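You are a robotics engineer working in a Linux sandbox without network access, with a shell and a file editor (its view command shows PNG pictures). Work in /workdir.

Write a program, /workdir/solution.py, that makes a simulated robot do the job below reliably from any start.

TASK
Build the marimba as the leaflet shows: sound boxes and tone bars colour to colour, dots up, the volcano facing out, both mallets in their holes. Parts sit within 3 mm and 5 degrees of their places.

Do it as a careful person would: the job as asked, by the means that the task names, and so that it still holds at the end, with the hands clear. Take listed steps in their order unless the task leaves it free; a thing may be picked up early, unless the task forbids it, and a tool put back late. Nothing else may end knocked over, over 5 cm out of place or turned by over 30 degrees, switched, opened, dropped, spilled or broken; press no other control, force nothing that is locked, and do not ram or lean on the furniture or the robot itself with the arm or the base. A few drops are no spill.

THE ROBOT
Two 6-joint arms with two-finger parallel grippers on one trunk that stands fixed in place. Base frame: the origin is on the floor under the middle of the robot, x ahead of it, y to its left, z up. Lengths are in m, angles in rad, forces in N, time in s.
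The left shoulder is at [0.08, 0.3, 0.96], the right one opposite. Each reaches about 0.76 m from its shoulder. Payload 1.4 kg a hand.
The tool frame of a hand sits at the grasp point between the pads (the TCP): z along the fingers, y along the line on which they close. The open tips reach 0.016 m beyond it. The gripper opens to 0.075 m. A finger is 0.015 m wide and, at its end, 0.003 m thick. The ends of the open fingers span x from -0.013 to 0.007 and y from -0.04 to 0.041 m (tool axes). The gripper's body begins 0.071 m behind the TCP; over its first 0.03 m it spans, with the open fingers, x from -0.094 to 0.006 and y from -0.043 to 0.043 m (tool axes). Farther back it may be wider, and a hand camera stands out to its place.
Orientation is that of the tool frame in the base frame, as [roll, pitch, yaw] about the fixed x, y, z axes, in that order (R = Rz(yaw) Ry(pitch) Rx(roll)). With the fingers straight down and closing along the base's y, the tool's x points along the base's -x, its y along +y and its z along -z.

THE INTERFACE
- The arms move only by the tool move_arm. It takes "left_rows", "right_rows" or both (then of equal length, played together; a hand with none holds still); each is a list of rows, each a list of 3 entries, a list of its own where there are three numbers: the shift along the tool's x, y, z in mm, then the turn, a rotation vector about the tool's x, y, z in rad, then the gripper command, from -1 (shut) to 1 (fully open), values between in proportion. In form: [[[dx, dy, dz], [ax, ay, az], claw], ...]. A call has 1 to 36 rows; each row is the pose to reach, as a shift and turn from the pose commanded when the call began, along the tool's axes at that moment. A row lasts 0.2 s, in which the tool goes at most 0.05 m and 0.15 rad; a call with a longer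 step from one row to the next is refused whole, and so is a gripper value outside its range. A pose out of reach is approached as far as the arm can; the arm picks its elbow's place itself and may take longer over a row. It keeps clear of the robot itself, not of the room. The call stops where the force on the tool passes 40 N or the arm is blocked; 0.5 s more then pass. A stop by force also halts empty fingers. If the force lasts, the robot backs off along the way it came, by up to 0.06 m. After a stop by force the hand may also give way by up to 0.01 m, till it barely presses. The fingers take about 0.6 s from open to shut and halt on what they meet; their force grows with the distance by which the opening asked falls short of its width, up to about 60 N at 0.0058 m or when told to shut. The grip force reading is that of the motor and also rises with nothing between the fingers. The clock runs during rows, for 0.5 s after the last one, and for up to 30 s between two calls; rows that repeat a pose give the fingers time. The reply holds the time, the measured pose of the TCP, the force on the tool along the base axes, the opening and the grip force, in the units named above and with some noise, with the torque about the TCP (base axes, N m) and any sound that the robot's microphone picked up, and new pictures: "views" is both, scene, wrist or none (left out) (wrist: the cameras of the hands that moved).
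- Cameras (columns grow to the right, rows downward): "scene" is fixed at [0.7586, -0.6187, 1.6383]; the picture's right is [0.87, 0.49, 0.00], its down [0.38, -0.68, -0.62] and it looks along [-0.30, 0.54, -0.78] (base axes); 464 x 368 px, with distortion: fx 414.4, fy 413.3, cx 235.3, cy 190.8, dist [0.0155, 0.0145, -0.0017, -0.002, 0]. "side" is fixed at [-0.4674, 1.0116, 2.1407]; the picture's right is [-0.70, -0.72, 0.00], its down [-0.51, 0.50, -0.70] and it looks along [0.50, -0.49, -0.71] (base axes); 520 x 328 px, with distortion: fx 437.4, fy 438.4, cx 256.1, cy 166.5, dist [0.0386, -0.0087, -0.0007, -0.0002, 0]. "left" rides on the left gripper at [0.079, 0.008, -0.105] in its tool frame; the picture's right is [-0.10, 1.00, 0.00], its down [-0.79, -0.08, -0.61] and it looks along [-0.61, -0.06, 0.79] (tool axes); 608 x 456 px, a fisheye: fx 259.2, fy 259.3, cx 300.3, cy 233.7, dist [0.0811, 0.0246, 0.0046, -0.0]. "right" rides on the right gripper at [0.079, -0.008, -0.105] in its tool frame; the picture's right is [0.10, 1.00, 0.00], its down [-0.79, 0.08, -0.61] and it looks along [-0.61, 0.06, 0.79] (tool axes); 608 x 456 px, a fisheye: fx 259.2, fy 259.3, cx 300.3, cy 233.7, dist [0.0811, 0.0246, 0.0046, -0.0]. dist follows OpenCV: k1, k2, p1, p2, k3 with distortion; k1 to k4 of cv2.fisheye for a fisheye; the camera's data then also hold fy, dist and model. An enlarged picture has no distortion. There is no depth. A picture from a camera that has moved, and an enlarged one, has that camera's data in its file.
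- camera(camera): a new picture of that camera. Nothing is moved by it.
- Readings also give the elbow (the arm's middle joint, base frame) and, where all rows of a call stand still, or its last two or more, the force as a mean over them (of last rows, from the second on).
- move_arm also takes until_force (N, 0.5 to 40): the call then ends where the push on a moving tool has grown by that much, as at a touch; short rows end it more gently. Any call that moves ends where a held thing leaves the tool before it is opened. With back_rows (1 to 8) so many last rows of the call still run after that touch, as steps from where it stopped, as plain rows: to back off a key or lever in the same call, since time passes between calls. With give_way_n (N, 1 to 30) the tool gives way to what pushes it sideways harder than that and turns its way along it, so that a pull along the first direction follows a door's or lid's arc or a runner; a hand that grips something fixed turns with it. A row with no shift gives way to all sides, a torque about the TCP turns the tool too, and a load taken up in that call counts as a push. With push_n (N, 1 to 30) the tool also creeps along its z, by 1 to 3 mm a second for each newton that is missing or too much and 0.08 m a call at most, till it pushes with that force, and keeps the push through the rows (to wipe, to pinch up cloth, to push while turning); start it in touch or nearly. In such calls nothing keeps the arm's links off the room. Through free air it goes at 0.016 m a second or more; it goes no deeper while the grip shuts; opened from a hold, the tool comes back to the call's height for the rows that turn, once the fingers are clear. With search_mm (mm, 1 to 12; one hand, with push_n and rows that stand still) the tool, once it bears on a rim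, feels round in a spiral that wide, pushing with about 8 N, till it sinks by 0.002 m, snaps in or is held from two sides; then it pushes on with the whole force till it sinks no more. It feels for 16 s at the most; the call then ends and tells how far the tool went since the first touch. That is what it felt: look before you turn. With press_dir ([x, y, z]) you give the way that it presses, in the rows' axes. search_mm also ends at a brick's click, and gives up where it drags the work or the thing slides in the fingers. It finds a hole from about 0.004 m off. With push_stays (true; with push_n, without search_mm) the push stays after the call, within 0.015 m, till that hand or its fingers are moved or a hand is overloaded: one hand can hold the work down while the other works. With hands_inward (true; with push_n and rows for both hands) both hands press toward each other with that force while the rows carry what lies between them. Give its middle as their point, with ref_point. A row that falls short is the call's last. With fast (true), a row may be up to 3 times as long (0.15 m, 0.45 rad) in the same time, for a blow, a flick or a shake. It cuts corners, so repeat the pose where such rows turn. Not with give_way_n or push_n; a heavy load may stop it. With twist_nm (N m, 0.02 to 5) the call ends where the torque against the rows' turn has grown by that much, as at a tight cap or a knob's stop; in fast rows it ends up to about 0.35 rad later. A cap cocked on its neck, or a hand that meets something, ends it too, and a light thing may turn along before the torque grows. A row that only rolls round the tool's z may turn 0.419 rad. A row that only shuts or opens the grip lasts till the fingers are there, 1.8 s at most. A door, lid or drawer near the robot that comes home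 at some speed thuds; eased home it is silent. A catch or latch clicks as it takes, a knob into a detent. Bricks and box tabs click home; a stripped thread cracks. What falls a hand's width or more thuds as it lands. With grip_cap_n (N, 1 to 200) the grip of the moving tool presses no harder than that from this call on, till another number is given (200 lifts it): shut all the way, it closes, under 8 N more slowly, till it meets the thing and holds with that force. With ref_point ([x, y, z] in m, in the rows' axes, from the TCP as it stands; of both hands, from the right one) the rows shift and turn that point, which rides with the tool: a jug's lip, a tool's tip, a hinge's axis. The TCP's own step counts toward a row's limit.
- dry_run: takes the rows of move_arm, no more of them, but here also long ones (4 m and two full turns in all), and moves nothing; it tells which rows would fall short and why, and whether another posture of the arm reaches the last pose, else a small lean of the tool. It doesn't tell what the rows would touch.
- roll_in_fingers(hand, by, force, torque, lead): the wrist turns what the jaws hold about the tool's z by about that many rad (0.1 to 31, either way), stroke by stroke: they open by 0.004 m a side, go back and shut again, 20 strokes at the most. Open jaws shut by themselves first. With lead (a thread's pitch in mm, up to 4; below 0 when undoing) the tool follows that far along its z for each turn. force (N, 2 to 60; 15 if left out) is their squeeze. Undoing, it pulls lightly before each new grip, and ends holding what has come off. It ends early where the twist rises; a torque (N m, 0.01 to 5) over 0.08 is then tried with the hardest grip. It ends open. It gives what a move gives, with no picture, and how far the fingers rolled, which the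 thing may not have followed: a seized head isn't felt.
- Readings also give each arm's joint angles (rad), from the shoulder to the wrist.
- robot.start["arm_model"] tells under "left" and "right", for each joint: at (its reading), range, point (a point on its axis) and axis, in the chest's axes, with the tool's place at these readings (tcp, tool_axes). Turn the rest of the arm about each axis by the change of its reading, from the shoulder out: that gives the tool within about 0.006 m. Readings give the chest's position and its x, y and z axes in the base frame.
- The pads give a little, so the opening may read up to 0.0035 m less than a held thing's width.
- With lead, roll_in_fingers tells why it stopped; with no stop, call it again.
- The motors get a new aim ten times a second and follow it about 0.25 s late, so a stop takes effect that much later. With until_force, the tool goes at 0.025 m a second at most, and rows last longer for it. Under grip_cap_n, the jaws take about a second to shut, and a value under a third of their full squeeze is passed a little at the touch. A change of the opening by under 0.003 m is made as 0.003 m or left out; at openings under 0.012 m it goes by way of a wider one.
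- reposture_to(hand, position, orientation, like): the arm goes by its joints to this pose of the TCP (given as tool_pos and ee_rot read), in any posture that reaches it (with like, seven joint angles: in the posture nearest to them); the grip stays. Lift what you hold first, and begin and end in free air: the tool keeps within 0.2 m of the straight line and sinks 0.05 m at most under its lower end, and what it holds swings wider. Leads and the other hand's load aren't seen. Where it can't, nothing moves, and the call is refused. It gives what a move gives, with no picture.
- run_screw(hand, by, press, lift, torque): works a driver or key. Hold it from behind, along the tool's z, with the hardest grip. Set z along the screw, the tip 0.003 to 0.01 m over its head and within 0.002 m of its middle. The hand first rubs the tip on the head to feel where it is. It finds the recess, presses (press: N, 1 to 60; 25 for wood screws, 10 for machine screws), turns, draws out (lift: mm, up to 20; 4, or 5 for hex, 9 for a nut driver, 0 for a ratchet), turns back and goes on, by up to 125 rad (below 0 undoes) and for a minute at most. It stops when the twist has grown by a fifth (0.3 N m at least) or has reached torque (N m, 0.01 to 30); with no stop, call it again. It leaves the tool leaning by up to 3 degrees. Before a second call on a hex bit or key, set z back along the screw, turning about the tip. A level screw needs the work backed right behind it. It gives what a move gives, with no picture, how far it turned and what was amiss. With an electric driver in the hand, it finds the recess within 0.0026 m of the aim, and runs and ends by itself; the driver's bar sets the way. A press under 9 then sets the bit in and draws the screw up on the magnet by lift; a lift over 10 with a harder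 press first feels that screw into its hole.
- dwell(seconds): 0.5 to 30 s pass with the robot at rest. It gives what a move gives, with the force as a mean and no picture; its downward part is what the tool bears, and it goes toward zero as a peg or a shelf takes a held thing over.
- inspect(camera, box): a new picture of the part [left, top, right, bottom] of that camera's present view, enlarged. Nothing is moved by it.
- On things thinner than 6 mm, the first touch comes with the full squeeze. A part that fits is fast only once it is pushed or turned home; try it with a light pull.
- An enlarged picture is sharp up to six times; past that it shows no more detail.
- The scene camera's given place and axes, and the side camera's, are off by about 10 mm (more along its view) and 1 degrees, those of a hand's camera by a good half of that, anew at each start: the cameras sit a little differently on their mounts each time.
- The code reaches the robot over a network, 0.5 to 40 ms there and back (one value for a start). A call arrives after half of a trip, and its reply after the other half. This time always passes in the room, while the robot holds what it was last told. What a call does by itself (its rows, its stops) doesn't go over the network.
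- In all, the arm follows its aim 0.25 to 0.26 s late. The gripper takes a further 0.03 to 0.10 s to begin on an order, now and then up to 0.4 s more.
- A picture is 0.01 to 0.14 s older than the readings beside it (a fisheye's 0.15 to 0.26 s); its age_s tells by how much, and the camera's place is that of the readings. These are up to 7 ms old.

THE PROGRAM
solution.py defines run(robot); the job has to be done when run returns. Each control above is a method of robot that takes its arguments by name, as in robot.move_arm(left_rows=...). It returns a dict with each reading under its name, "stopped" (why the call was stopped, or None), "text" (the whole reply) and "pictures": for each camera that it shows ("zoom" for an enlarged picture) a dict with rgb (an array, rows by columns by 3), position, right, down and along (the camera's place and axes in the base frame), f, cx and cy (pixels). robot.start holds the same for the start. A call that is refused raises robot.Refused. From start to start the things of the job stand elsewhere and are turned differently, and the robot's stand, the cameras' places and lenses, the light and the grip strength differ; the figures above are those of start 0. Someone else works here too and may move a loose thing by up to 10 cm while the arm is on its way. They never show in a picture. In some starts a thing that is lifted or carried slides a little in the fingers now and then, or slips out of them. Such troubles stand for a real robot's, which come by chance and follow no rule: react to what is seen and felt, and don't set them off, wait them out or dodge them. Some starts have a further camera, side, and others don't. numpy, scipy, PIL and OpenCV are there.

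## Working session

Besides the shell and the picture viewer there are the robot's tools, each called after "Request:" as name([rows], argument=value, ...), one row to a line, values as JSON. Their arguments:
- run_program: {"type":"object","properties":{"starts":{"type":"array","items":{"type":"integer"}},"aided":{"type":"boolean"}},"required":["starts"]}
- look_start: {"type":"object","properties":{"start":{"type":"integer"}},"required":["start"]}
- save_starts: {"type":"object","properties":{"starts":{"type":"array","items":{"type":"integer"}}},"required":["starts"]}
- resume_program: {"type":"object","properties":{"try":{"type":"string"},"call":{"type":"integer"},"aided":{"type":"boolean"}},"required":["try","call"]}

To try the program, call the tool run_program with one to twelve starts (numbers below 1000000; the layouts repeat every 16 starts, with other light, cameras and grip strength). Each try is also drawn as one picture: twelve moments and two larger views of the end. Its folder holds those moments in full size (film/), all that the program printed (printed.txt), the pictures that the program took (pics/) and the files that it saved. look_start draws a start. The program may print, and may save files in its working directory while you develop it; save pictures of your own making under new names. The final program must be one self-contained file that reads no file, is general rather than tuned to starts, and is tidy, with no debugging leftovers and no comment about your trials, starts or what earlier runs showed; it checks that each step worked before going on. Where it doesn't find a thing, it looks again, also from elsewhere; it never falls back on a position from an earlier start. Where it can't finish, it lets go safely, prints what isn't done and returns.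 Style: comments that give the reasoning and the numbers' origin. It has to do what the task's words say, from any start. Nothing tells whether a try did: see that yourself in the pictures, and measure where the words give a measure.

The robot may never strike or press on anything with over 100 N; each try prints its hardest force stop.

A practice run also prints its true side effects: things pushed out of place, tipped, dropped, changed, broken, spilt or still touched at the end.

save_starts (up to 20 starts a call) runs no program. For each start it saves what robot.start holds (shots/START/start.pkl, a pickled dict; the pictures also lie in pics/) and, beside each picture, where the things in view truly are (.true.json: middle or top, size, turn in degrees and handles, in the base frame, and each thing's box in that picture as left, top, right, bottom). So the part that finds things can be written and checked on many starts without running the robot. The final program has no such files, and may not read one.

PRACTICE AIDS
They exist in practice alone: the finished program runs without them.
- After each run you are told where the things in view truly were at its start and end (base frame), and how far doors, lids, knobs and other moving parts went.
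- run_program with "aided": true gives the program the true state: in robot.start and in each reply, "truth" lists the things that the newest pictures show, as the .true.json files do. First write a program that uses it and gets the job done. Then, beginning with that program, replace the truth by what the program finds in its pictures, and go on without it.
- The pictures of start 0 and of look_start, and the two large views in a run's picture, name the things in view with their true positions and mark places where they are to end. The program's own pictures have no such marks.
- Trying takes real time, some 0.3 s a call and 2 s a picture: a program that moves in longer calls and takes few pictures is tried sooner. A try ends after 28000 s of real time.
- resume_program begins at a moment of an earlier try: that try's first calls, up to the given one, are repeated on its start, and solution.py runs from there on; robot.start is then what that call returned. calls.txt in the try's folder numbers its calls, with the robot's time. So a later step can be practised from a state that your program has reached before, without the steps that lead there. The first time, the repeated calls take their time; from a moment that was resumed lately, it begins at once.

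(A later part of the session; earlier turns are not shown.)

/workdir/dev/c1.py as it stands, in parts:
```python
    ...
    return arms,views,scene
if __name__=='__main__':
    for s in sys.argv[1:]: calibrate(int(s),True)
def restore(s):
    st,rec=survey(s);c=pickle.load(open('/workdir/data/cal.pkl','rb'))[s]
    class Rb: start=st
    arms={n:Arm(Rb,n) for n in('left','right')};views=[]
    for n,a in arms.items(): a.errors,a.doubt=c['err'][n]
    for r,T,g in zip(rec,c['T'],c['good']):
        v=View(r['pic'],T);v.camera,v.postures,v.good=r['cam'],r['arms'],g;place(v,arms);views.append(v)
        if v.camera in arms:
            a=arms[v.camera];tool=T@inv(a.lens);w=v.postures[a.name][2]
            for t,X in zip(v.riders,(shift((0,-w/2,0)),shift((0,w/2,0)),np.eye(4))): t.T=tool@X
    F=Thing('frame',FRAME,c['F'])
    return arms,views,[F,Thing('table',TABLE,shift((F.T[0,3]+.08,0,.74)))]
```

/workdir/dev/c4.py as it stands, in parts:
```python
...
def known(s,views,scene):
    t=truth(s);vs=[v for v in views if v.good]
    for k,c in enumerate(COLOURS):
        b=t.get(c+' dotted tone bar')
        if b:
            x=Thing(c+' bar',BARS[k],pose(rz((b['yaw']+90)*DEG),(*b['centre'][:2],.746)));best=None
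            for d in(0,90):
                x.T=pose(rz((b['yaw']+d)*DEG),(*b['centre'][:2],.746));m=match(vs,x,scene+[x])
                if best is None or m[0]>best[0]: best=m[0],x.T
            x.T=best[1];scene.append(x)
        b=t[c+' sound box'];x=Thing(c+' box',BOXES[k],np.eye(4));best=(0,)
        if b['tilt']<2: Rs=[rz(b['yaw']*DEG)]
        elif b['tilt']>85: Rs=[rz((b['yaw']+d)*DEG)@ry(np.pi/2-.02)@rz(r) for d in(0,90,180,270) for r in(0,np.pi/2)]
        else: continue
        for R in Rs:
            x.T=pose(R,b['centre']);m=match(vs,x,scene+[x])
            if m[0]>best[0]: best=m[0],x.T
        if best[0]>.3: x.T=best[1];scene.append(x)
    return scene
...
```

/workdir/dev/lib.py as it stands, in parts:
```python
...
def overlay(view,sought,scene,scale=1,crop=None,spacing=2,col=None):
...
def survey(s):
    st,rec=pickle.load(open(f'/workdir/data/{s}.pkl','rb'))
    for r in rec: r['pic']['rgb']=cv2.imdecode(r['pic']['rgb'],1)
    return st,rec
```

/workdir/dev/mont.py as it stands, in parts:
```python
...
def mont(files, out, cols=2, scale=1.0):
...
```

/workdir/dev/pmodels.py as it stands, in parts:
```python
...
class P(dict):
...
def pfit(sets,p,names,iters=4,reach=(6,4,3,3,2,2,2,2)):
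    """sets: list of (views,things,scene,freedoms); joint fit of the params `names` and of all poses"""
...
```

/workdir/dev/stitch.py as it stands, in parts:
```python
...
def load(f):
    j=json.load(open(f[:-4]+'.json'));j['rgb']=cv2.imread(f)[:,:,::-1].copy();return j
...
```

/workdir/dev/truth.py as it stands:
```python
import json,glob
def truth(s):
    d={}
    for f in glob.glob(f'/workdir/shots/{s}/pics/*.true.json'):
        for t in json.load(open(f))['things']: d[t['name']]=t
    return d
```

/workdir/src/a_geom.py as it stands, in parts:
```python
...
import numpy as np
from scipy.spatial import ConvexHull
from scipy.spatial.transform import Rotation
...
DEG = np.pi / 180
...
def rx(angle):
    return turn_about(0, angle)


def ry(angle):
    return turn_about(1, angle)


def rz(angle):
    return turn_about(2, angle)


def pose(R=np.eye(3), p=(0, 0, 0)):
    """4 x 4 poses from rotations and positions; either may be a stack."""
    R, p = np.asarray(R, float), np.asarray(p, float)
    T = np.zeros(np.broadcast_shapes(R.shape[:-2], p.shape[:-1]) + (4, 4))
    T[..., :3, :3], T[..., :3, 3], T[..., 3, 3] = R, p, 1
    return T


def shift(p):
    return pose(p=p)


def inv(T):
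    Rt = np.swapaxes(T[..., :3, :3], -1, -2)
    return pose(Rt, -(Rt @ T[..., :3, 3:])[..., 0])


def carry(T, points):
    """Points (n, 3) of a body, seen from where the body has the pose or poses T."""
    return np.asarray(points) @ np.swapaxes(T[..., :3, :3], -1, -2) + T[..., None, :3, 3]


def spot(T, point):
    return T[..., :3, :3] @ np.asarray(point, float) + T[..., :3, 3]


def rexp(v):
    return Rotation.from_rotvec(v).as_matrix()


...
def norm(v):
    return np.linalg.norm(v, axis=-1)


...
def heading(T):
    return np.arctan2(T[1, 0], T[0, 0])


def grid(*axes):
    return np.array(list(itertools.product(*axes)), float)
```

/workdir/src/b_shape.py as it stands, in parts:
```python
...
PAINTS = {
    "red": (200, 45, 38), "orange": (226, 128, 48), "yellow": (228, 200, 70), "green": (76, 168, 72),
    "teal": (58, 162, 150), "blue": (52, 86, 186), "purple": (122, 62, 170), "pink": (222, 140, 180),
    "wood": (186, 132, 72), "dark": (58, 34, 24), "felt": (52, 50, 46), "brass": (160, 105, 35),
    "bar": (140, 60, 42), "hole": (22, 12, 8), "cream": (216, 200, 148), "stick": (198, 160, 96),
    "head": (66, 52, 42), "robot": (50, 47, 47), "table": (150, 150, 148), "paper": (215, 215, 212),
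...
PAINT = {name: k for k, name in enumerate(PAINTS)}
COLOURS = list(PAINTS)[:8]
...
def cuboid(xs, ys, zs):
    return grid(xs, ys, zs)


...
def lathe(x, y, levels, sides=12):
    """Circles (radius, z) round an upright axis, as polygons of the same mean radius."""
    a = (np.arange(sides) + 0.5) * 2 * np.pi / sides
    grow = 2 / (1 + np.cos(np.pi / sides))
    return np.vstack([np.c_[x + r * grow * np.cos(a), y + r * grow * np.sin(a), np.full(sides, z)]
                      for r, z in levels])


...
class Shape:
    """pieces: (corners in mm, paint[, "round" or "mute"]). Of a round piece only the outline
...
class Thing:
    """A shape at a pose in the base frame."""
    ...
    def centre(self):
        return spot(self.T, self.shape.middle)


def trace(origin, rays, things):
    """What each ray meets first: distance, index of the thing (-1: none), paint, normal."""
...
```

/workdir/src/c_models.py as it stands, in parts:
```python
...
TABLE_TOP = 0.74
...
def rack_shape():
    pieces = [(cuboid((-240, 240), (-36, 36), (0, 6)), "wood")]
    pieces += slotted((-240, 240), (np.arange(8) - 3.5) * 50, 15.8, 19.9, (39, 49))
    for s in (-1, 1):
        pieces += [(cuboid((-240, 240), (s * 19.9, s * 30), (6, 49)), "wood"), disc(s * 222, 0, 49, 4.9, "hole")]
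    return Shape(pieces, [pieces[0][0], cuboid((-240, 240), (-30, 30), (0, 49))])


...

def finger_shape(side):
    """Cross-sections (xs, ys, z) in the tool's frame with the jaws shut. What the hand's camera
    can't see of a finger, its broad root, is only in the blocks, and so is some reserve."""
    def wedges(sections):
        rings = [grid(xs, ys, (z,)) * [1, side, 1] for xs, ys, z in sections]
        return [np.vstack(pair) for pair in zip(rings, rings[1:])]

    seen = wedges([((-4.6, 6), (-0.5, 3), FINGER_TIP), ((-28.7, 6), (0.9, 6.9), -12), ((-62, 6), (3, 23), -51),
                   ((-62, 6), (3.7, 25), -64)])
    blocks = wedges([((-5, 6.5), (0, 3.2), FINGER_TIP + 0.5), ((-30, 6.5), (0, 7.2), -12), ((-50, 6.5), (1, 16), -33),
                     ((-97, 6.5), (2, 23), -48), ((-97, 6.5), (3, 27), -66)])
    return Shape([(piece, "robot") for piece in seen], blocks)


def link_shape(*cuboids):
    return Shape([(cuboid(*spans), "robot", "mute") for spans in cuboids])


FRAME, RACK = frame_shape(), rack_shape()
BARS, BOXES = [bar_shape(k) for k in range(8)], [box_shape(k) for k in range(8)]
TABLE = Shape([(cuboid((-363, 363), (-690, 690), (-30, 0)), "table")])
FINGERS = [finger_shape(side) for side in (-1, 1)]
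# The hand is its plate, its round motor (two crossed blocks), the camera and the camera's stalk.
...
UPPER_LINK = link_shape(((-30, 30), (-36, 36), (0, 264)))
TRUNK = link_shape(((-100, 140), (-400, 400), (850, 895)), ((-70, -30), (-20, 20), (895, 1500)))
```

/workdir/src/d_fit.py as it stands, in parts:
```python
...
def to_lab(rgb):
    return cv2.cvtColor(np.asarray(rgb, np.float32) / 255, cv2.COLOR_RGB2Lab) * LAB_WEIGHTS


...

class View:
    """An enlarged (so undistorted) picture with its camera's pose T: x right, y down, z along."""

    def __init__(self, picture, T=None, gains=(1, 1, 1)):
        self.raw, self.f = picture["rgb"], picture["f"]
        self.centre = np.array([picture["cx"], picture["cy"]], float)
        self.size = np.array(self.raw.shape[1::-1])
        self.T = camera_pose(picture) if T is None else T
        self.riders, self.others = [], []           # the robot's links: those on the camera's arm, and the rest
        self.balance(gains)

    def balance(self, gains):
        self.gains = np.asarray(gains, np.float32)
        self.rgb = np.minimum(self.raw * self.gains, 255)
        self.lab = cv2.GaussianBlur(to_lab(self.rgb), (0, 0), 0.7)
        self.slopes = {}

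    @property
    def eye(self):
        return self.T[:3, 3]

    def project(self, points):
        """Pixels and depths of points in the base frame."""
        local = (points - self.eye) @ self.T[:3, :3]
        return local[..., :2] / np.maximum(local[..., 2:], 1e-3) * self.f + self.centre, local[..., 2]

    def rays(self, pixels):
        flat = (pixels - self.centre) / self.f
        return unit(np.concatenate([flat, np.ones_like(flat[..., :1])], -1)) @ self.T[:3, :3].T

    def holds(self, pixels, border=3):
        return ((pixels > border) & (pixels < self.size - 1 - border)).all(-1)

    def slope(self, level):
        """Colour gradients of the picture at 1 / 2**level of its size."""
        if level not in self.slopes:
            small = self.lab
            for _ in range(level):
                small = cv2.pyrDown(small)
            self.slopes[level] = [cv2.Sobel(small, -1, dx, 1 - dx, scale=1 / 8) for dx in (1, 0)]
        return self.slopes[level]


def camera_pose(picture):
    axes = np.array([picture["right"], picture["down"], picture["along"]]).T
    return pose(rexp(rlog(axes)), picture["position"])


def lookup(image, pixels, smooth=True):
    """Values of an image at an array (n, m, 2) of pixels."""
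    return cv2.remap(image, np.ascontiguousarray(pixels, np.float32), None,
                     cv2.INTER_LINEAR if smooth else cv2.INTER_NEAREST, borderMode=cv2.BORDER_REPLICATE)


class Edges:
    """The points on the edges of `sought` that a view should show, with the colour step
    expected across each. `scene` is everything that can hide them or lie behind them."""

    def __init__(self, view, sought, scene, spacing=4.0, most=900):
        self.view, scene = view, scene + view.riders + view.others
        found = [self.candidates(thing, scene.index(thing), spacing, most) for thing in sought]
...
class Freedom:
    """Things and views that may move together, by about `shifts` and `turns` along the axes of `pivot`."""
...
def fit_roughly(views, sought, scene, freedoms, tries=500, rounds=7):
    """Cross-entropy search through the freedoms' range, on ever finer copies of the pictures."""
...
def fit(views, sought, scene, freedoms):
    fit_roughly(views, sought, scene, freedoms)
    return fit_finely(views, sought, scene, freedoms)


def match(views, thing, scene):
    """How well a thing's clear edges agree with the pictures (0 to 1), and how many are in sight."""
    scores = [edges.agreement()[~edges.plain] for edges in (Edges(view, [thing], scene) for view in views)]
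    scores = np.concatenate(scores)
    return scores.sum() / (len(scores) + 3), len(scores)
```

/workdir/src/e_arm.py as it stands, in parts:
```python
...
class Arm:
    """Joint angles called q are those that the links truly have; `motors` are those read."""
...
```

View /workdir/v/a.png

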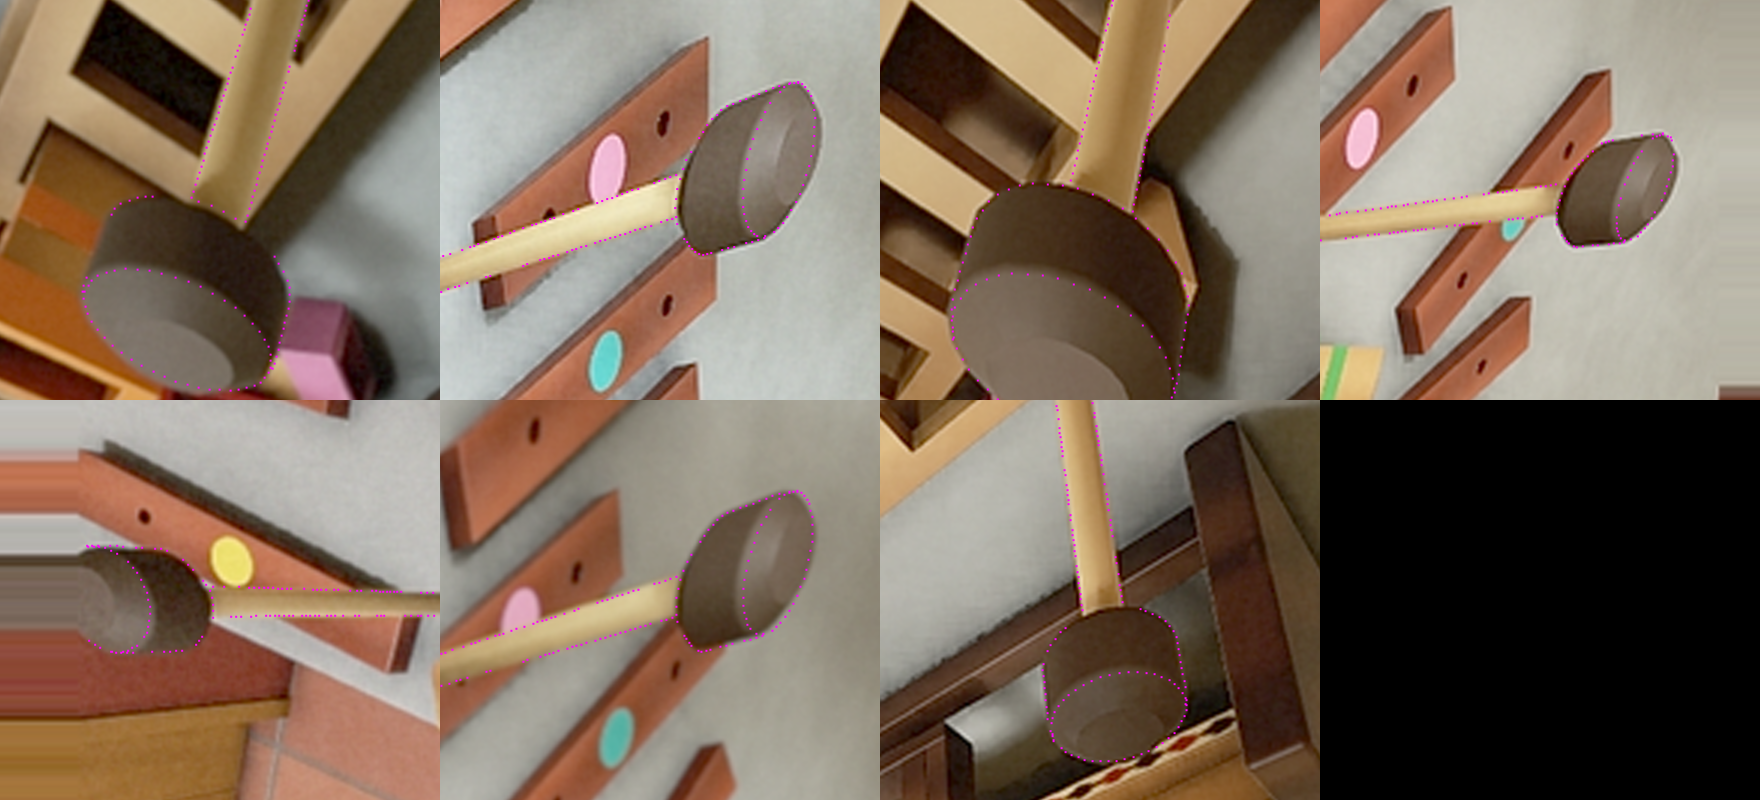

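View /workdir/v/b.png

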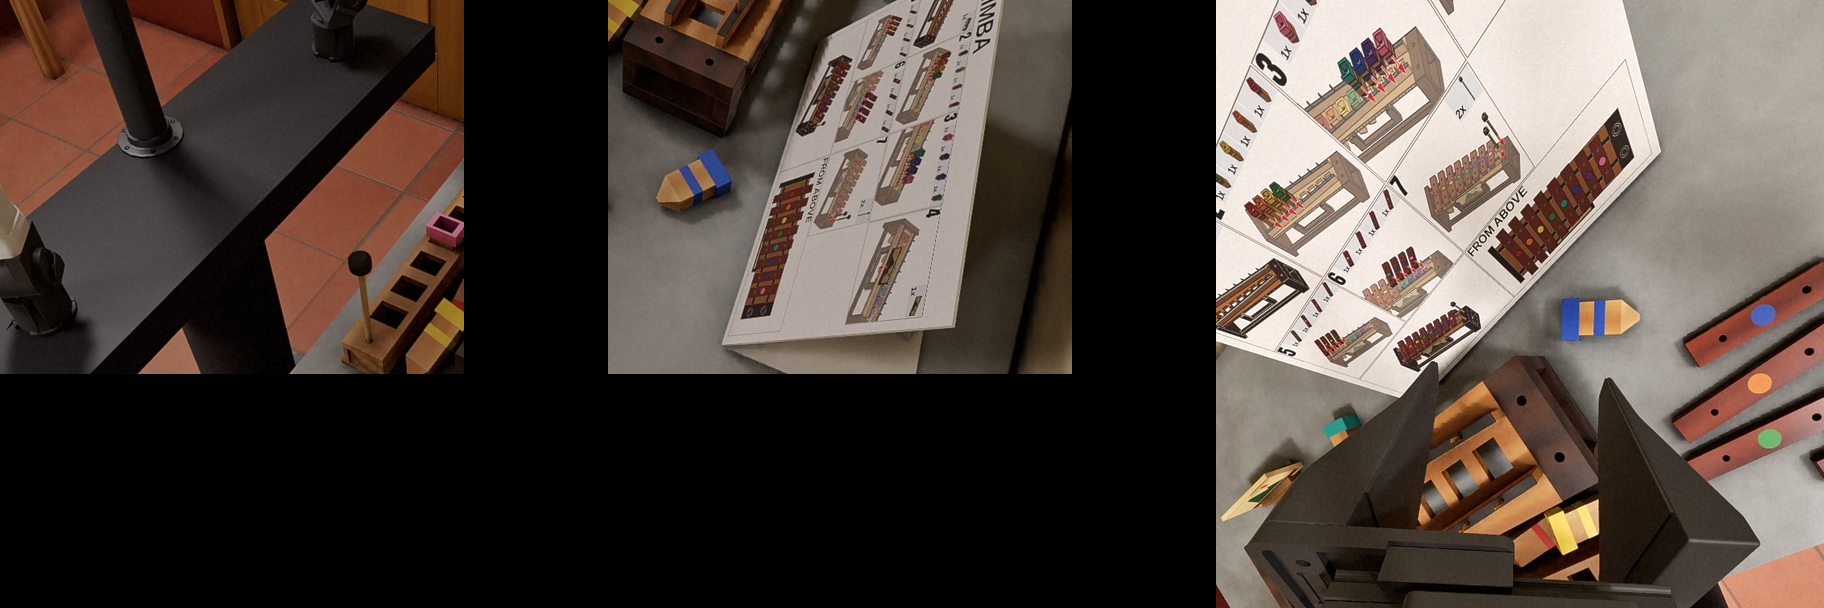

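```bash
cd /workdir/dev && cat > c11.py <<'EOF'
from c1 import *
import pmodels as pm
from pmodels import P,pfit
p=P(lw=210,lh=300,lb=130,px1=140,px0=-100,py=400,pz1=893,pz0=850,tx=360,ty=690)
pm.leaflet=lambda p:[(np.array([(x,y+d,z) for x in(-p.lw,p.lw) for y,z in((0,0),(p.lb,p.lh)) for d in(0,2)]),'paper')]
pm.trunk=lambda p:[(cuboid((p.px0,p.px1),(-p.py,p.py),(p.pz0,p.pz1)),'robot')]
pm.table=lambda p:[(cuboid((-p.tx,p.tx),(-p.ty,p.ty),(-30,0)),'table')]
sets=[]
for s,c,tb in((1,(.70,-.325,-90),(.55,-.04)),(4,(.735,-.285,-90),(.65,.05)),(11,(.76,-.285,-90),(.65,.07)),(13,(.81,-.36,-93),(.70,0)),(12,(.667,-.38,-90),(.6,-.05)),(0,(.715,-.14,-85),(.65,.1)),(7,(.57,-.40,-88),(.5,0))):
    arms,views,scene=restore(s);vs=[v for v in views if v.camera in arms]
    th=[pm.Thing('leaflet',Shape(pm.leaflet(p)),pose(rz(c[2]*DEG),(*c[:2],.74))),pm.Thing('table',Shape(pm.table(p)),shift((*tb,.74))),pm.Thing('trunk',Shape(pm.trunk(p)),np.eye(4))];sc=scene[:1]+th
    for cam in('scene','side'):
        w=[v for v in views if v.camera==cam]
        if w:
            f=Freedom(w,w[0].T,.012,.018);fit_roughly(w,sc[:1],sc,[f],1500,10);fit(w,sc[:1],sc,[f]);m=match(w,sc[0],sc)
            if m[0]>.6: vs+=w
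    for v in vs: v.rgb=None
    for t in th[:2]: fit(vs,[t],sc,[Freedom([t],t.T,(.01,.01,0),(0,0,.02))])
    sets.append((vs,th,sc,[Freedom([t],t.T,(.01,.01,0),(0,0,.02)) for t in th]))
pfit(sets,p,list(p),iters=12,reach=(30,25,20,15,12,10,8,6,4,3,3,2))
ims=[]
for vs,th,sc,fr in sets: print([(t.T[:2,3].round(3),round(heading(t.T)/DEG,1),round(match(vs,t,sc)[0],2)) for t in th])
vs,th,sc,fr=sets[5]
for v in sorted(vs,key=lambda v:-len(Edges(v,th[::2],sc)))[:8]: ims.append(overlay(v,th,sc,1,col=(255,0,255),spacing=1))
mont(ims,'../v/a.png',4,.75)
EOF
python c11.py
```

```text
lw=210.0 lh=265.0 lb=149.4 px1=161.7(±1.9) px0=-81.1(±1.9) py=433.3 pz1=857.2 pz0=857.1 tx=358.5 ty=700.1
[(array([ 0.7 , -0.32]), np.float64(-90.5), np.float64(0.71)), (array([ 0.55, -0.04]), np.float64(-0.1), np.float64(0.0)), (array([0., 0.]), np.float64(0.2), np.float64(0.65))]
[(array([ 0.74, -0.28]), np.float64(-89.4), np.float64(0.76)), (array([0.65, 0.06]), np.float64(0.0), np.float64(0.0)), (array([0., 0.]), np.float64(-0.1), np.float64(0.0))]
[(array([ 0.76, -0.29]), np.float64(-90.6), np.float64(0.72)), (array([0.65, 0.06]), np.float64(-0.4), np.float64(0.0)), (array([0., 0.]), np.float64(-0.6), np.float64(0.0))]
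[(array([ 0.81, -0.35]), np.float64(-93.1), np.float64(0.78)), (array([0.7 , 0.01]), np.float64(-0.1), np.float64(0.0)), (array([0., 0.]), np.float64(-0.1), np.float64(0.0))]
[(array([ 0.67, -0.38]), np.float64(-90.5), np.float64(0.71)), (array([ 0.6 , -0.04]), np.float64(0.0), np.float64(0.0)), (array([0., 0.]), np.float64(-0.1), np.float64(0.0))]
[(array([ 0.72, -0.14]), np.float64(-83.8), np.float64(0.77)), (array([0.65, 0.11]), np.float64(0.0), np.float64(0.0)), (array([0., 0.]), np.float64(-0.0), np.float64(0.0))]
[(array([ 0.57, -0.4 ]), np.float64(-88.4), np.float64(0.74)), (array([0.5 , 0.01]), np.float64(-0.0), np.float64(0.0)), (array([ 0., -0.]), np.float64(0.1), np.float64(0.04))]
```

View /workdir/v/a.png

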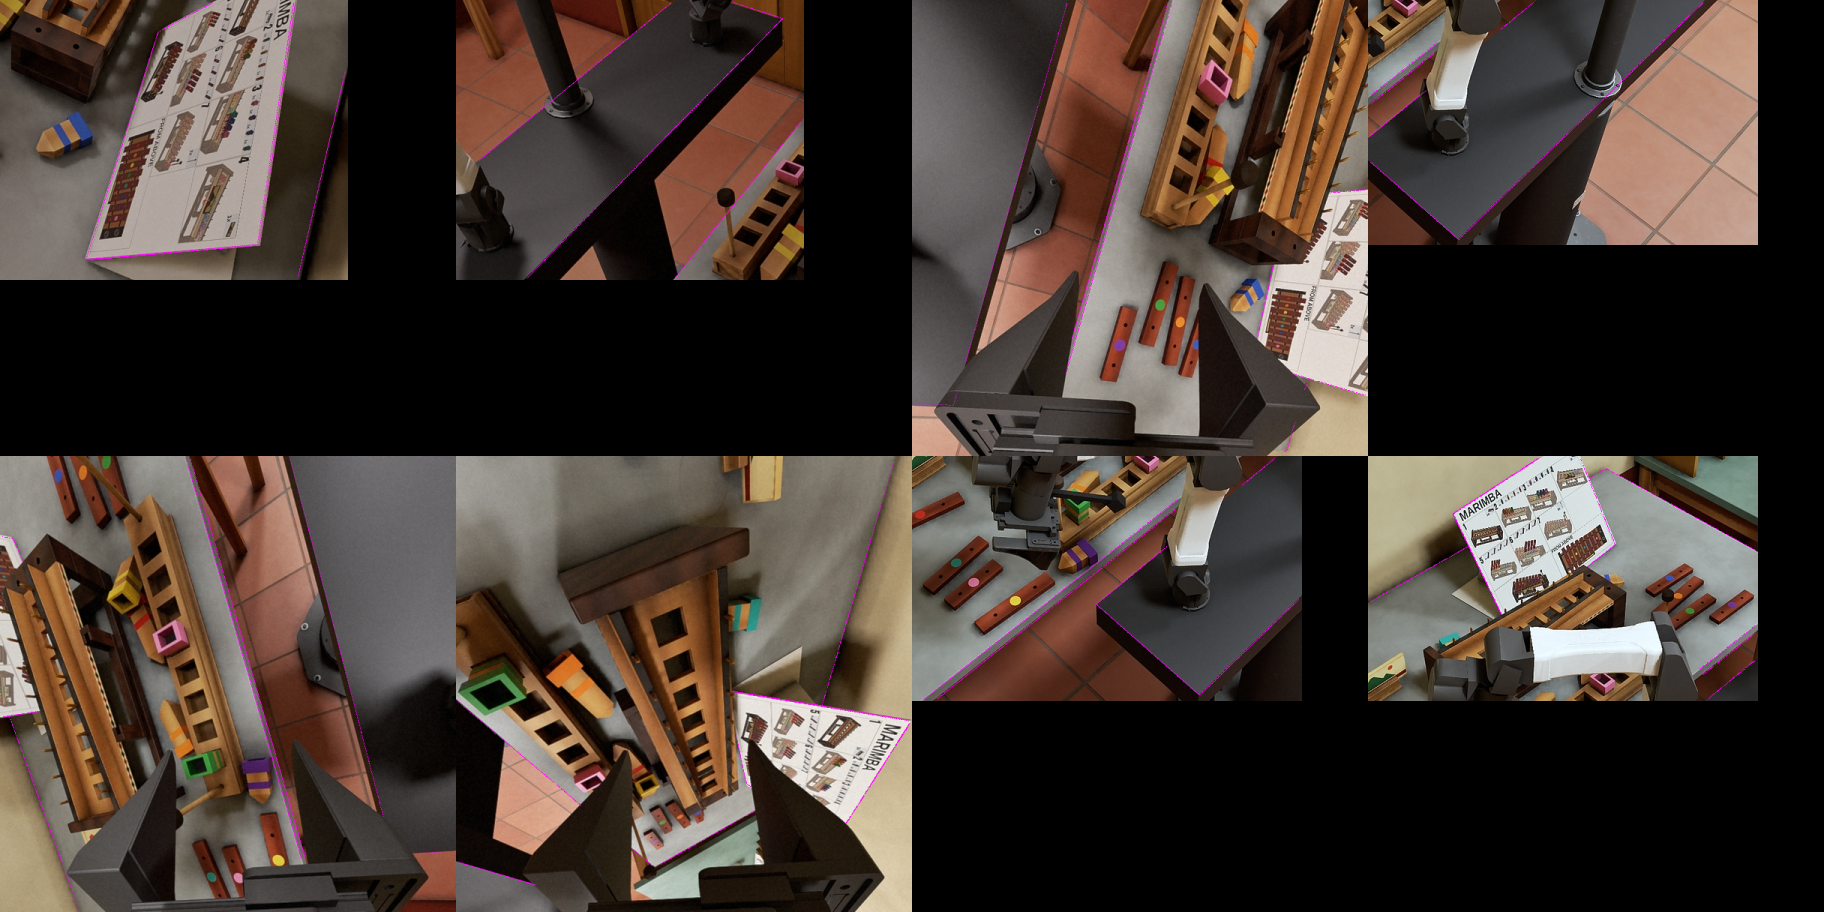

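```bash
cd /workdir && python - <<'EOF'
s=open('src/c_models.py').read()
s=s.replace('''def finger_shape(side):''','''def panel_shape():
    """The origin is in the middle, the picture on the -y side."""
    def painted(outline, paint, style=""):
        return [(x, y, z) for x, z in outline for y in (-4.1, -4)], paint, style

    board = cuboid((-80, 80), (-4, 4), (-31, 31))
    return Shape([(board, "cream"), painted(grid((-78, 78), (-24, -14.5)), "maroon"),
                  painted([(-46.5, -11.5), (-12, 20.5), (-2.5, 20.5), (31.5, -11.5)], "pine"),
                  painted([(7.5, -11.5), (28.5, 8), (49.5, -11.5)], "pine"),
                  painted(lathe(41, 17.5, [(6, 0)])[:, :2], "red", "round")], [board])


def mallet_shape():
    """The origin is at the foot of the stick."""
    head = lathe(0, 0, [(8.5, 172), (12.8, 177), (12.8, 191), (7.5, 196)], 16)
    return Shape([(lathe(0, 0, [(3.9, 0), (3.9, 172)]), "stick", "round"), (head, "head", "round")],
                 [cuboid((-4, 4), (-4, 4), (0, 172)), cuboid((-12.5, 12.5), (-12.5, 12.5), (172, 196))])


def finger_shape(side):''')
s=s.replace('''TABLE = Shape([(cuboid((-363, 363), (-690, 690), (-30, 0)), "table")])
''','''PANEL, MALLET = panel_shape(), mallet_shape()
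STAND = Shape([(cuboid((-49.5, 49.5), ys, zs), "wood")
               for ys, zs in (((-25, 25), (0, 6)), ((-17.3, -4.8), (6, 24.6)), ((4.8, 17.3), (6, 24.6)))])
LEAFLET = Shape([([(x, y + dy, z) for x in (-210, 210) for y, z in ((0, 0), (149, 265)) for dy in (0, 2)], "paper")],
                [[(x, y, z) for x in (-210, 210) for z, ys in ((0, (-1, 180)), (265, (148, 180))) for y in ys]])
TABLE = Shape([(cuboid((-359, 359), (-700, 700), (-30, 0)), "table")])
''')
s=s.replace("TRUNK = link_shape(((-100, 140), (-400, 400), (850, 895)), ((-70, -30), (-20, 20), (895, 1500)))","""TRUNK = link_shape(((-81, 162), (-433, 433), (805, 858)), ((-80, -20), (-30, 30), (858, 1500)),
                   ((20, 115), (255, 345), (858, 995)), ((20, 115), (-345, -255), (858, 995)))""")
s=s.replace('''    pieces = [(cuboid((-240, 240), (-36, 36), (0, 6)), "wood")]''','''    pieces = [(cuboid((-240, 240), (-36, 36), (0, 6)), "wood")]''')
open('src/c_models.py','w').write(s)

s=open('src/d_fit.py').read()
a=s.index('class View:');b=s.index('    @property\n    def eye')
s=s[:a]+'''def colour_codes(rgb):
    """A cell number for each colour: fine in hue and saturation, coarse in lightness."""
    red, green, blue = np.moveaxis(np.asarray(rgb, np.float32), -1, 0)
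    total = red + green + blue + 30
    cells = [(red - green) / total * 56 + 24, (green - blue) / total * 56 + 30, np.log(total / 30) * 4.9]
    return np.ravel_multi_index([cell.astype(int) for cell in cells], CODE_CELLS, "clip").astype(np.uint16)


def colour_odds():
    """For each colour code and paint, the log of how much likelier the colour is on that paint than
    on any. Paints are tried under many lights: dim light is warm, having bounced off wood, and
    gloss adds white. A twentieth of all pixels are taken to show something else altogether."""
    rng, count = np.random.default_rng(0), 60000
    dimming = rng.normal(-0.05, 0.17, (count, 1)) + rng.exponential(0.55, (count, 1)) * (rng.random((count, 1)) < 0.55)
    warmth = np.maximum(dimming, 0) * rng.uniform(0, 0.8, (count, 1)) + rng.normal(0, 0.08, (count, 1))
    light = np.exp(-dimming - warmth * [-0.25, 0.15, 0.8] + rng.normal(0, 0.025, (count, 3)))
    gloss = rng.exponential(np.where(rng.random((count, 1)) < 0.12, 70, 18))
    shares = []
    for paint in PAINTS.values():
        rgb = np.hypot(paint * light, gloss * np.exp(-dimming / 2))
        rgb = rgb * 1.03 / (1 + (rgb / 255) ** 6) ** (1 / 6) + rng.normal(0, 2.5, (count, 3))
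        cells = np.bincount(colour_codes(np.maximum(rgb, 0)), minlength=np.prod(CODE_CELLS)).reshape(CODE_CELLS)
        shares.append(gaussian_filter(cells / count, 0.6).ravel())
    shares = np.transpose(shares)
    odds = np.log(0.95 * shares / (shares.mean(1, keepdims=True) + 2e-6) + 0.05)
    odds[:, PAINT["unknown"]] = 0.5
    return odds.astype(np.float32)


CODE_CELLS = (64, 56, 17)
ODDS = colour_odds()


class View:
    """An enlarged (so undistorted) picture with its camera's pose T: x right, y down, z along."""

    CELL = 4        # pixels to a cell of the chart

    def __init__(self, picture, camera="", postures=None, gains=(1, 1, 1)):
        self.raw, self.f, self.camera, self.postures = picture["rgb"], picture["f"], camera, postures
        self.centre = np.array([picture["cx"], picture["cy"]], float)
        self.size = np.array(self.raw.shape[1::-1])
        self.T, self.layers = camera_pose(picture), {}
        self.riders, self.others = [], []           # the robot's links: those that carry the camera, and the rest
        self.balance(gains)

    def balance(self, gains):
        rgb = cv2.GaussianBlur(np.minimum(self.raw * np.float32(gains), 255), (0, 0), 0.7)
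        self.lab, self.codes = to_lab(rgb), colour_codes(rgb)

'''+s[b:]
a=s.index('    def slope(self, level):');b=s.index('def camera_pose')
s=s[:a]+'''    def slope(self, level):
        """Colour gradients of the picture at 1 / 2**level of its size."""
        small = self.lab
        for _ in range(level):
            small = cv2.pyrDown(small)
        return [cv2.Sobel(small, -1, dx, 1 - dx, scale=1 / 8) for dx in (1, 0)]

    def chart(self, scene):
        """The distance and the paint that a scene puts in each cell of the picture."""
        columns, rows = (np.arange(0, side, self.CELL) + (self.CELL - 1) / 2 for side in self.size)
        depth, paint = np.full((len(rows), len(columns)), 9.0), np.full((len(rows), len(columns)), PAINT["unknown"])
        for thing in scene + self.riders + self.others:
            seen_as = inv(self.T) @ thing.T
            if thing not in self.layers or np.abs(self.layers[thing][0] - seen_as).max() > 0.002:
                outline, ahead = self.project(carry(thing.T, thing.shape.hull))
                low, high = (outline.min(0), outline.max(0)) if ahead.min() > 0.01 else ((0, 0), self.size * (ahead.max() > 0))
                window = tuple(slice(*np.searchsorted(axis, (low[k], high[k]))) for k, axis in ((1, rows), (0, columns)))
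                pixels = np.stack(np.meshgrid(columns[window[1]], rows[window[0]]), -1)
                far, _, colour, _ = trace(self.eye, self.rays(pixels.reshape(-1, 2)), [thing])
                self.layers[thing] = seen_as, window, far.astype(np.float32), colour.astype(np.uint8)
            _, window, far, colour = self.layers[thing]
            nearer = far.reshape(depth[window].shape) < depth[window]
            depth[window][nearer], paint[window][nearer] = far[nearer.ravel()], colour[nearer.ravel()]
        return depth, paint


'''+s[b:]
open('src/d_fit.py','w').write(s)
s=open('src/a_geom.py').read()
s=s.replace("from scipy.spatial import ConvexHull","from scipy.ndimage import gaussian_filter\nfrom scipy.spatial import ConvexHull")
open('src/a_geom.py','w').write(s)
EOF
cat > src/f_find.py <<'EOF'
# ======================================================================================
# Finding things: poses are tried out against the colours of many pictures at once
# ======================================================================================

class Evidence:
    """What some views show that a scene doesn't account for."""

    def __init__(self, views, scene):
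        self.charts = [(view, *view.chart(scene)) for view in views]

    def near(self, point, most):
        """Keep the views that show that place best."""
        def worth(chart):
            points = point + grid(*[(-0.025, 0, 0.025)] * 3)
            return self.read(chart, points.T, 0)[0].size / max(norm(chart[0].eye - point) / chart[0].f, 0.0007) ** 0.5

        chosen = Evidence([], [])
        chosen.charts = sorted(self.charts, key=worth, reverse=True)[:most]
        return chosen

    @staticmethod
    def read(chart, points, paints, normals=None):
        """For those of the points (3, n) that are in sight: their index, the gain in log odds if
        they had these paints, and how squarely and closely they are seen."""
        view, depth, expected = chart
        sight = points - view.eye[:, None].astype(np.float32)
        x, y, z = view.T[:3, :3].T.astype(np.float32) @ sight
        scale = view.f / np.maximum(z, 1e-3)
        u, v = x * scale + np.float32(view.centre[0] + 0.5), y * scale + np.float32(view.centre[1] + 0.5)
        facing = np.ones_like(z) if normals is None else -(normals * sight).sum(0)
        index = np.nonzero((z > 0.03) & (u > 0) & (u < view.size[0]) & (v > 0) & (v < view.size[1]) & (facing > 0))[0]
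        u, v, far = u[index].astype(int), v[index].astype(int), np.sqrt(x[index] ** 2 + y[index] ** 2 + z[index] ** 2)
        cell = v // view.CELL * depth.shape[1] + u // view.CELL
        clear = far < depth.ravel()[cell] + 0.004
        index, far, codes = index[clear], far[clear], view.codes[v[clear], u[clear]]
        gain = ODDS[codes, paints if np.isscalar(paints) else paints[index]] - ODDS[codes, expected.ravel()[cell[clear]]]
        return index, gain, facing[index] / far * np.minimum(1, (0.0012 * view.f / far) ** 2)

    def score(self, shape, T, count=150):
        """For poses (n, 4, 4): the gain summed over the surface in sight, and that surface (cm2)."""
        skin, R = shape.skin[:count], T[:, :3, :3].astype(np.float32)
        points = np.moveaxis(R @ skin.T.astype(np.float32) + T[:, :3, 3:].astype(np.float32), 1, 0).reshape(3, -1)
        normals = np.moveaxis(R @ shape.skin_normals[:count].T.astype(np.float32), 1, 0).reshape(3, -1)
        paints, total, seen = np.tile(shape.skin_paints[:count], len(T)), 0, 0
        for chart in self.charts:
            index, gain, weight = self.read(chart, points, paints, normals)
            total = total + np.bincount(index // len(skin), gain * weight, len(T))
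            seen = seen + np.bincount(index // len(skin), weight, len(T))
        return np.array([total, seen]) * shape.area * 1e4 / len(skin)

    def spots(self, paint, points, count):
        """The points that look most like a paint from all sides, at least 35 mm apart."""
        heat, found = np.zeros(len(points)), []
        for chart in self.charts:
            index, gain, _ = self.read(chart, np.ascontiguousarray(points.T, np.float32), paint)
            heat[index] += np.where(gain > 0, gain, 0.6 * gain)
        while len(found) < count and heat.max() > 0:
            found.append(points[heat.argmax()])
            heat[norm(points - found[-1]) < 0.035] = 0
        return found

    def climb(self, shape, T, shifts, turns, count=150, rounds=6, tries=120):
        """Cross-entropy search for a better pose, never sunk into the table."""
        rng, spread = np.random.default_rng(0), np.concatenate([np.broadcast_to(shifts, 3), np.broadcast_to(turns, 3)])
        for _ in range(rounds):
            twists = rng.standard_normal((tries, 6)) * spread * (np.arange(tries) > 0)[:, None]
            middle = spot(T, shape.middle)
            trials = pose(rexp(twists[:, 3:]), middle + twists[:, :3]) @ shift(-middle) @ T
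            if spread[2]:
                trials[:, 2, 3] += np.maximum(TABLE_TOP - carry(trials, shape.hull)[..., 2].min(1), 0)
            order = np.argsort(-self.score(shape, trials, count)[0])
            T, spread = trials[order[0]], 0.3 * spread + 0.55 * np.sqrt((twists[order[:tries // 8]] ** 2).mean(0))
        return T


def flat_poses(xs, ys, yaws):
    x, y, yaw = grid(xs, ys, yaws).T
    return pose(rz(yaw), np.c_[x, y, np.full(len(x), TABLE_TOP)])


def sliding(things, shifts, turn):
    """The freedom of things that lie on the table."""
    return Freedom(things, shift(things[0].centre), (shifts, shifts, 0), (0, 0, turn))


def distinct(poses, scores, count, shape, apart):
    """The best poses whose points lie, on average, at least `apart` from those of a better one."""
    chosen, points, scores = [], carry(poses, shape.skin[:12]), np.array(scores, float)
    while len(chosen) < count and np.isfinite(scores.max()):
        best = scores.argmax()
        chosen.append(poses[best])
        scores[norm(points - points[best]).mean(1) < apart] = -np.inf
    return chosen


def flat_guesses(evidence, shape, poses, count, step):
    """The best few of many poses on the table, each improved."""
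    scores = np.concatenate([evidence.score(shape, part, 80)[0] for part in np.array_split(poses, len(poses) // 1500 + 1)])
    return [evidence.climb(shape, T, (step, step, 0), (0, 0, step / shape.radius), 400, tries=40)
            for T in distinct(poses, scores, count, shape, 3 * step)]


def loose_guesses(evidence, shape, paint, places, count=3):
    """Likely poses of a small part that has a patch of this paint, in any attitude. Most parts
    lie on the table or stand upright, so most of the poses tried do."""
    rng, guesses = np.random.default_rng(0), []
    marks = shape.skin[shape.skin_paints == paint]
    sides = np.array([np.eye(3), np.eye(3), rx(np.pi), rx(np.pi / 2), rx(-np.pi / 2), ry(np.pi / 2), ry(-np.pi / 2)])
    for place in evidence.spots(paint, places, count):
        local = evidence.near(place, 7)
        level = rz(rng.uniform(0, 2 * np.pi, 1100)) @ sides[rng.integers(len(sides), size=1100)]
        R = np.concatenate([level, Rotation.random(900, rng).as_matrix()])
        poses = pose(R, place - np.einsum("nij,nj->ni", R, marks[rng.integers(len(marks), size=len(R))]))
        height = carry(poses, shape.hull)[..., 2].min(1) - TABLE_TOP
        poses[:, 2, 3] -= height * ((height < 0) | (np.arange(len(R)) < len(level)) & (height < 0.012))
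        scores = local.score(shape, poses, 60)[0] - 1e6 * (height < -0.012)
        guesses += [(score, local, T) for T in distinct(poses, scores, 4, shape, 0.015)
                    for score in local.score(shape, T[None])[0]]
    guesses.sort(key=lambda guess: -guess[0])
    return [local.climb(shape, T, 0.005, 0.15) for _, local, T in guesses[:2 * count]]


def polish(thing, views, scene, flat=False):
    """Fit a thing's edges in the views that show it best."""
    scene = [other for other in scene if other is not thing] + [thing]
    sized = [(len(Edges(view, [thing], scene, spacing=12)), k) for k, view in enumerate(views)
             if view.holds(view.project(thing.centre)[0], -thing.shape.radius * view.f / 0.2)]
    views = [views[k] for size, k in sorted(sized, reverse=True)[:6] if size > 4]
    turn = 0.003 / thing.shape.radius
    freedom = sliding([thing], 0.004, turn) if flat else Freedom([thing], shift(thing.centre), 0.003, 1.5 * turn)
    fit(views, [thing], scene, [freedom])
    return match(views, thing, scene)[0] if views else 0.0


def choose(thing, guesses, views, evidence, scene, flat=False):
    """Move a thing to the guess that fits best in colours and edges; gives its mean gain and its match."""
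    results = [(-np.inf, 0, 0, thing.T)]
    if guesses:
        scores = evidence.score(thing.shape, np.array(guesses), 400)[0]
        good = scores >= scores.max() - 0.3 * abs(scores.max())
        for T in distinct(np.array(guesses)[good], scores[good], 3, thing.shape, 0.004):
            thing.T = T
            edges = polish(thing, views, scene, flat)
            total, seen = evidence.score(thing.shape, thing.T[None], 600)[:, 0]
            results.append((total * (edges + 0.2) ** np.sign(total), total / (seen + 5), edges, thing.T))
    _, gain, edges, thing.T = max(results, key=lambda result: result[0])
    return gain, edges
EOF
cat > dev/d1.py <<'EOF'
from lib import *
from c1 import place
def white(views):
    px=[]
    for v in views:
        uv=grid(np.arange(4,v.size[0]-4,8),np.arange(4,v.size[1]-4,8));r=v.rays(uv);P=v.eye+r*((.74-v.eye[2])/np.minimum(r[:,2],-1e-3))[:,None]
        ok=(P[:,0]>.3)&(P[:,0]<.85)&(np.abs(P[:,1])<.6)&(trace(v.eye,r,v.riders+v.others)[1]<0);px.append(v.raw[uv[ok,1].astype(int),uv[ok,0].astype(int)])
    px=np.vstack(px).astype(float);px=px[(px.min(1)>.62*px.max(1))&(px[:,1]>60)];px=px[(px[:,1]>np.percentile(px[:,1],30))&(px[:,1]<np.percentile(px[:,1],75))]
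    return np.array(PAINTS['table'])/np.median(px,0)
def restore(s):
    st,rec=survey(s);c=pickle.load(open('/workdir/data/cal.pkl','rb'))[s]
    class Rb: start=st
    arms={n:Arm(Rb,n) for n in('left','right')};views=[]
    for n,a in arms.items(): a.errors,a.doubt=c['err'][n]
    for r,T,g in zip(rec,c['T'],c['good']):
        v=View(r['pic'],r['cam'],r['arms']);v.T=T;place(v,arms);views.append(v)
    F=Thing('frame',FRAME,c['F']);scene=[F,Thing('trunk',TRUNK,np.eye(4))];keep=[]
    for cam in('scene','side','left','right'):
        w=[v for v in views if v.camera==cam]
        if not w: continue
        g=white(w)
        for v in w: v.balance(g)
        if cam in arms: keep+=w;continue
        f=Freedom(w,w[0].T,.012,.018);fit_roughly(w,[F],scene,[f],1500,10);fit(w,[F],scene,[f])
        if match(w,F,scene)[0]>.55: keep+=w
    return arms,keep,scene
PLACES=grid(np.arange(.14,.95,.009),np.arange(-.7,.7,.009),TABLE_TOP+np.array([.012,.027,.045,.065,.085,.105,.125]))
def detect(s,log=print):
    arms,views,scene=restore(s);T0=time.time();res={}
    def add(name,shape,fn,flat=False):
        t0=time.time();ev=Evidence(views,scene);t=Thing(name,shape,np.eye(4));g=fn(ev);t1=time.time();q=choose(t,g,views,ev,scene,flat);scene.append(t);res[name]=(t.T,q)
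        log(f'{name:12s} {q[0]:.2f} {q[1]:.2f}',t.centre.round(3),f'{t1-t0:.1f} {time.time()-t1:.1f}');return t
    add('table',TABLE,lambda ev:flat_guesses(ev,TABLE,flat_poses(np.arange(.45,.8,.03),np.arange(-.2,.21,.03),[0]),1,.01),True)
    add('leaflet',LEAFLET,lambda ev:flat_guesses(ev,LEAFLET,flat_poses(np.arange(.5,.95,.03),np.arange(-.6,.6,.03),np.arange(-130,-45,10)*DEG),2,.015),True)
    R=add('rack',RACK,lambda ev:flat_guesses(ev,RACK,flat_poses(np.arange(.17,.6,.015),np.arange(-.25,.26,.03),np.arange(-120,-55,6)*DEG),2,.01),True)
    add('panel',PANEL,lambda ev:loose_guesses(ev,PANEL,PAINT['pine'],PLACES))
    for k in(3,4,5,6,7,2,1,0): add(COLOURS[k]+' bar',BARS[k],lambda ev:loose_guesses(ev,BARS[k],k,PLACES))
    for k in(3,4,5,6,7,2,0,1): add(COLOURS[k]+' box',BOXES[k],lambda ev:loose_guesses(ev,BOXES[k],k,PLACES))
    t=truth(s);bad=[]
    for n,(T,q) in res.items():
        b=t.get(n.replace(' bar',' dotted tone bar').replace(' box',' sound box'))
        if b:
            e=norm(T[:3,3]-b['centre'])*1000;tl=np.degrees(np.arccos(np.clip(T[2,2],-1,1)))
            if e>2.5 or abs(tl-b['tilt'])>3.5 or q[1]<.5: bad.append(f'{n} {e:.1f} tilt {tl:.0f}/{b["tilt"]} {q[0]:.2f} {q[1]:.2f}')
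        elif q[1]<.5 and n!='table': bad.append(f'{n} {q[0]:.2f} {q[1]:.2f}')
    print(s,len(views),f'{time.time()-T0:.0f}s',bad,flush=True);pickle.dump(({t.name:t.T for t in scene},res),open(f'/workdir/data/det{s}.pkl','wb'))
    return arms,views,scene
if __name__=='__main__':
    for s in sys.argv[1:]: detect(int(s),print if len(sys.argv)<3 else lambda *a:0)
EOF
cd dev; export OMP_NUM_THREADS=1; time python d1.py 0
```

```text
table        0.12 0.00 [ 0.71 -0.08  0.72] 0.6 0.2
leaflet      0.95 0.78 [ 0.79 -0.13  0.87] 0.4 0.4
rack         3.40 0.53 [0.38 0.11 0.77] 0.3 0.3
panel        2.49 0.37 [0.73 0.42 0.78] 0.3 0.4
green bar    4.64 0.83 [ 0.42 -0.27  0.75] 0.2 0.4
teal bar     4.72 0.82 [0.48 0.52 0.75] 0.2 0.3
blue bar     5.10 0.78 [ 0.54 -0.33  0.75] 0.2 0.4
purple bar   3.55 0.73 [ 0.37 -0.36  0.75] 0.2 0.2
pink bar     1.85 0.36 [ 0.75 -0.25  0.79] 0.2 0.4
yellow bar   0.41 0.10 [ 0.43 -0.02  0.77] 0.2 0.2
orange bar   5.08 0.81 [ 0.48 -0.29  0.74] 0.3 0.5
red bar      0.16 0.08 [0.44 0.01 0.76] 0.3 0.2
green box    2.48 0.85 [0.38 0.28 0.8 ] 0.2 0.6
teal box     4.00 0.78 [0.71 0.22 0.75] 0.2 0.4
blue box     4.51 0.90 [ 0.63 -0.2   0.75] 0.2 0.3
purple box   1.53 0.83 [0.32 0.34 0.75] 0.3 0.3
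pink box     2.42 0.84 [0.38 0.09 0.78] 0.2 0.2
yellow box   4.44 0.90 [ 0.44 -0.07  0.77] 0.2 0.6
red box      4.00 0.83 [0.44 0.03 0.75] 0.3 0.2
orange box   5.02 0.85 [0.45 0.21 0.76] 0.2 0.6
0 28 13s ['panel 2.49 0.37', 'pink bar 1.85 0.36', 'yellow bar 519.2 tilt 15/0 0.41 0.10', 'red bar 522.8 tilt 10/0 0.16 0.08']
real	0m15.267s
user	0m15.154s
sys	0m0.258s
```

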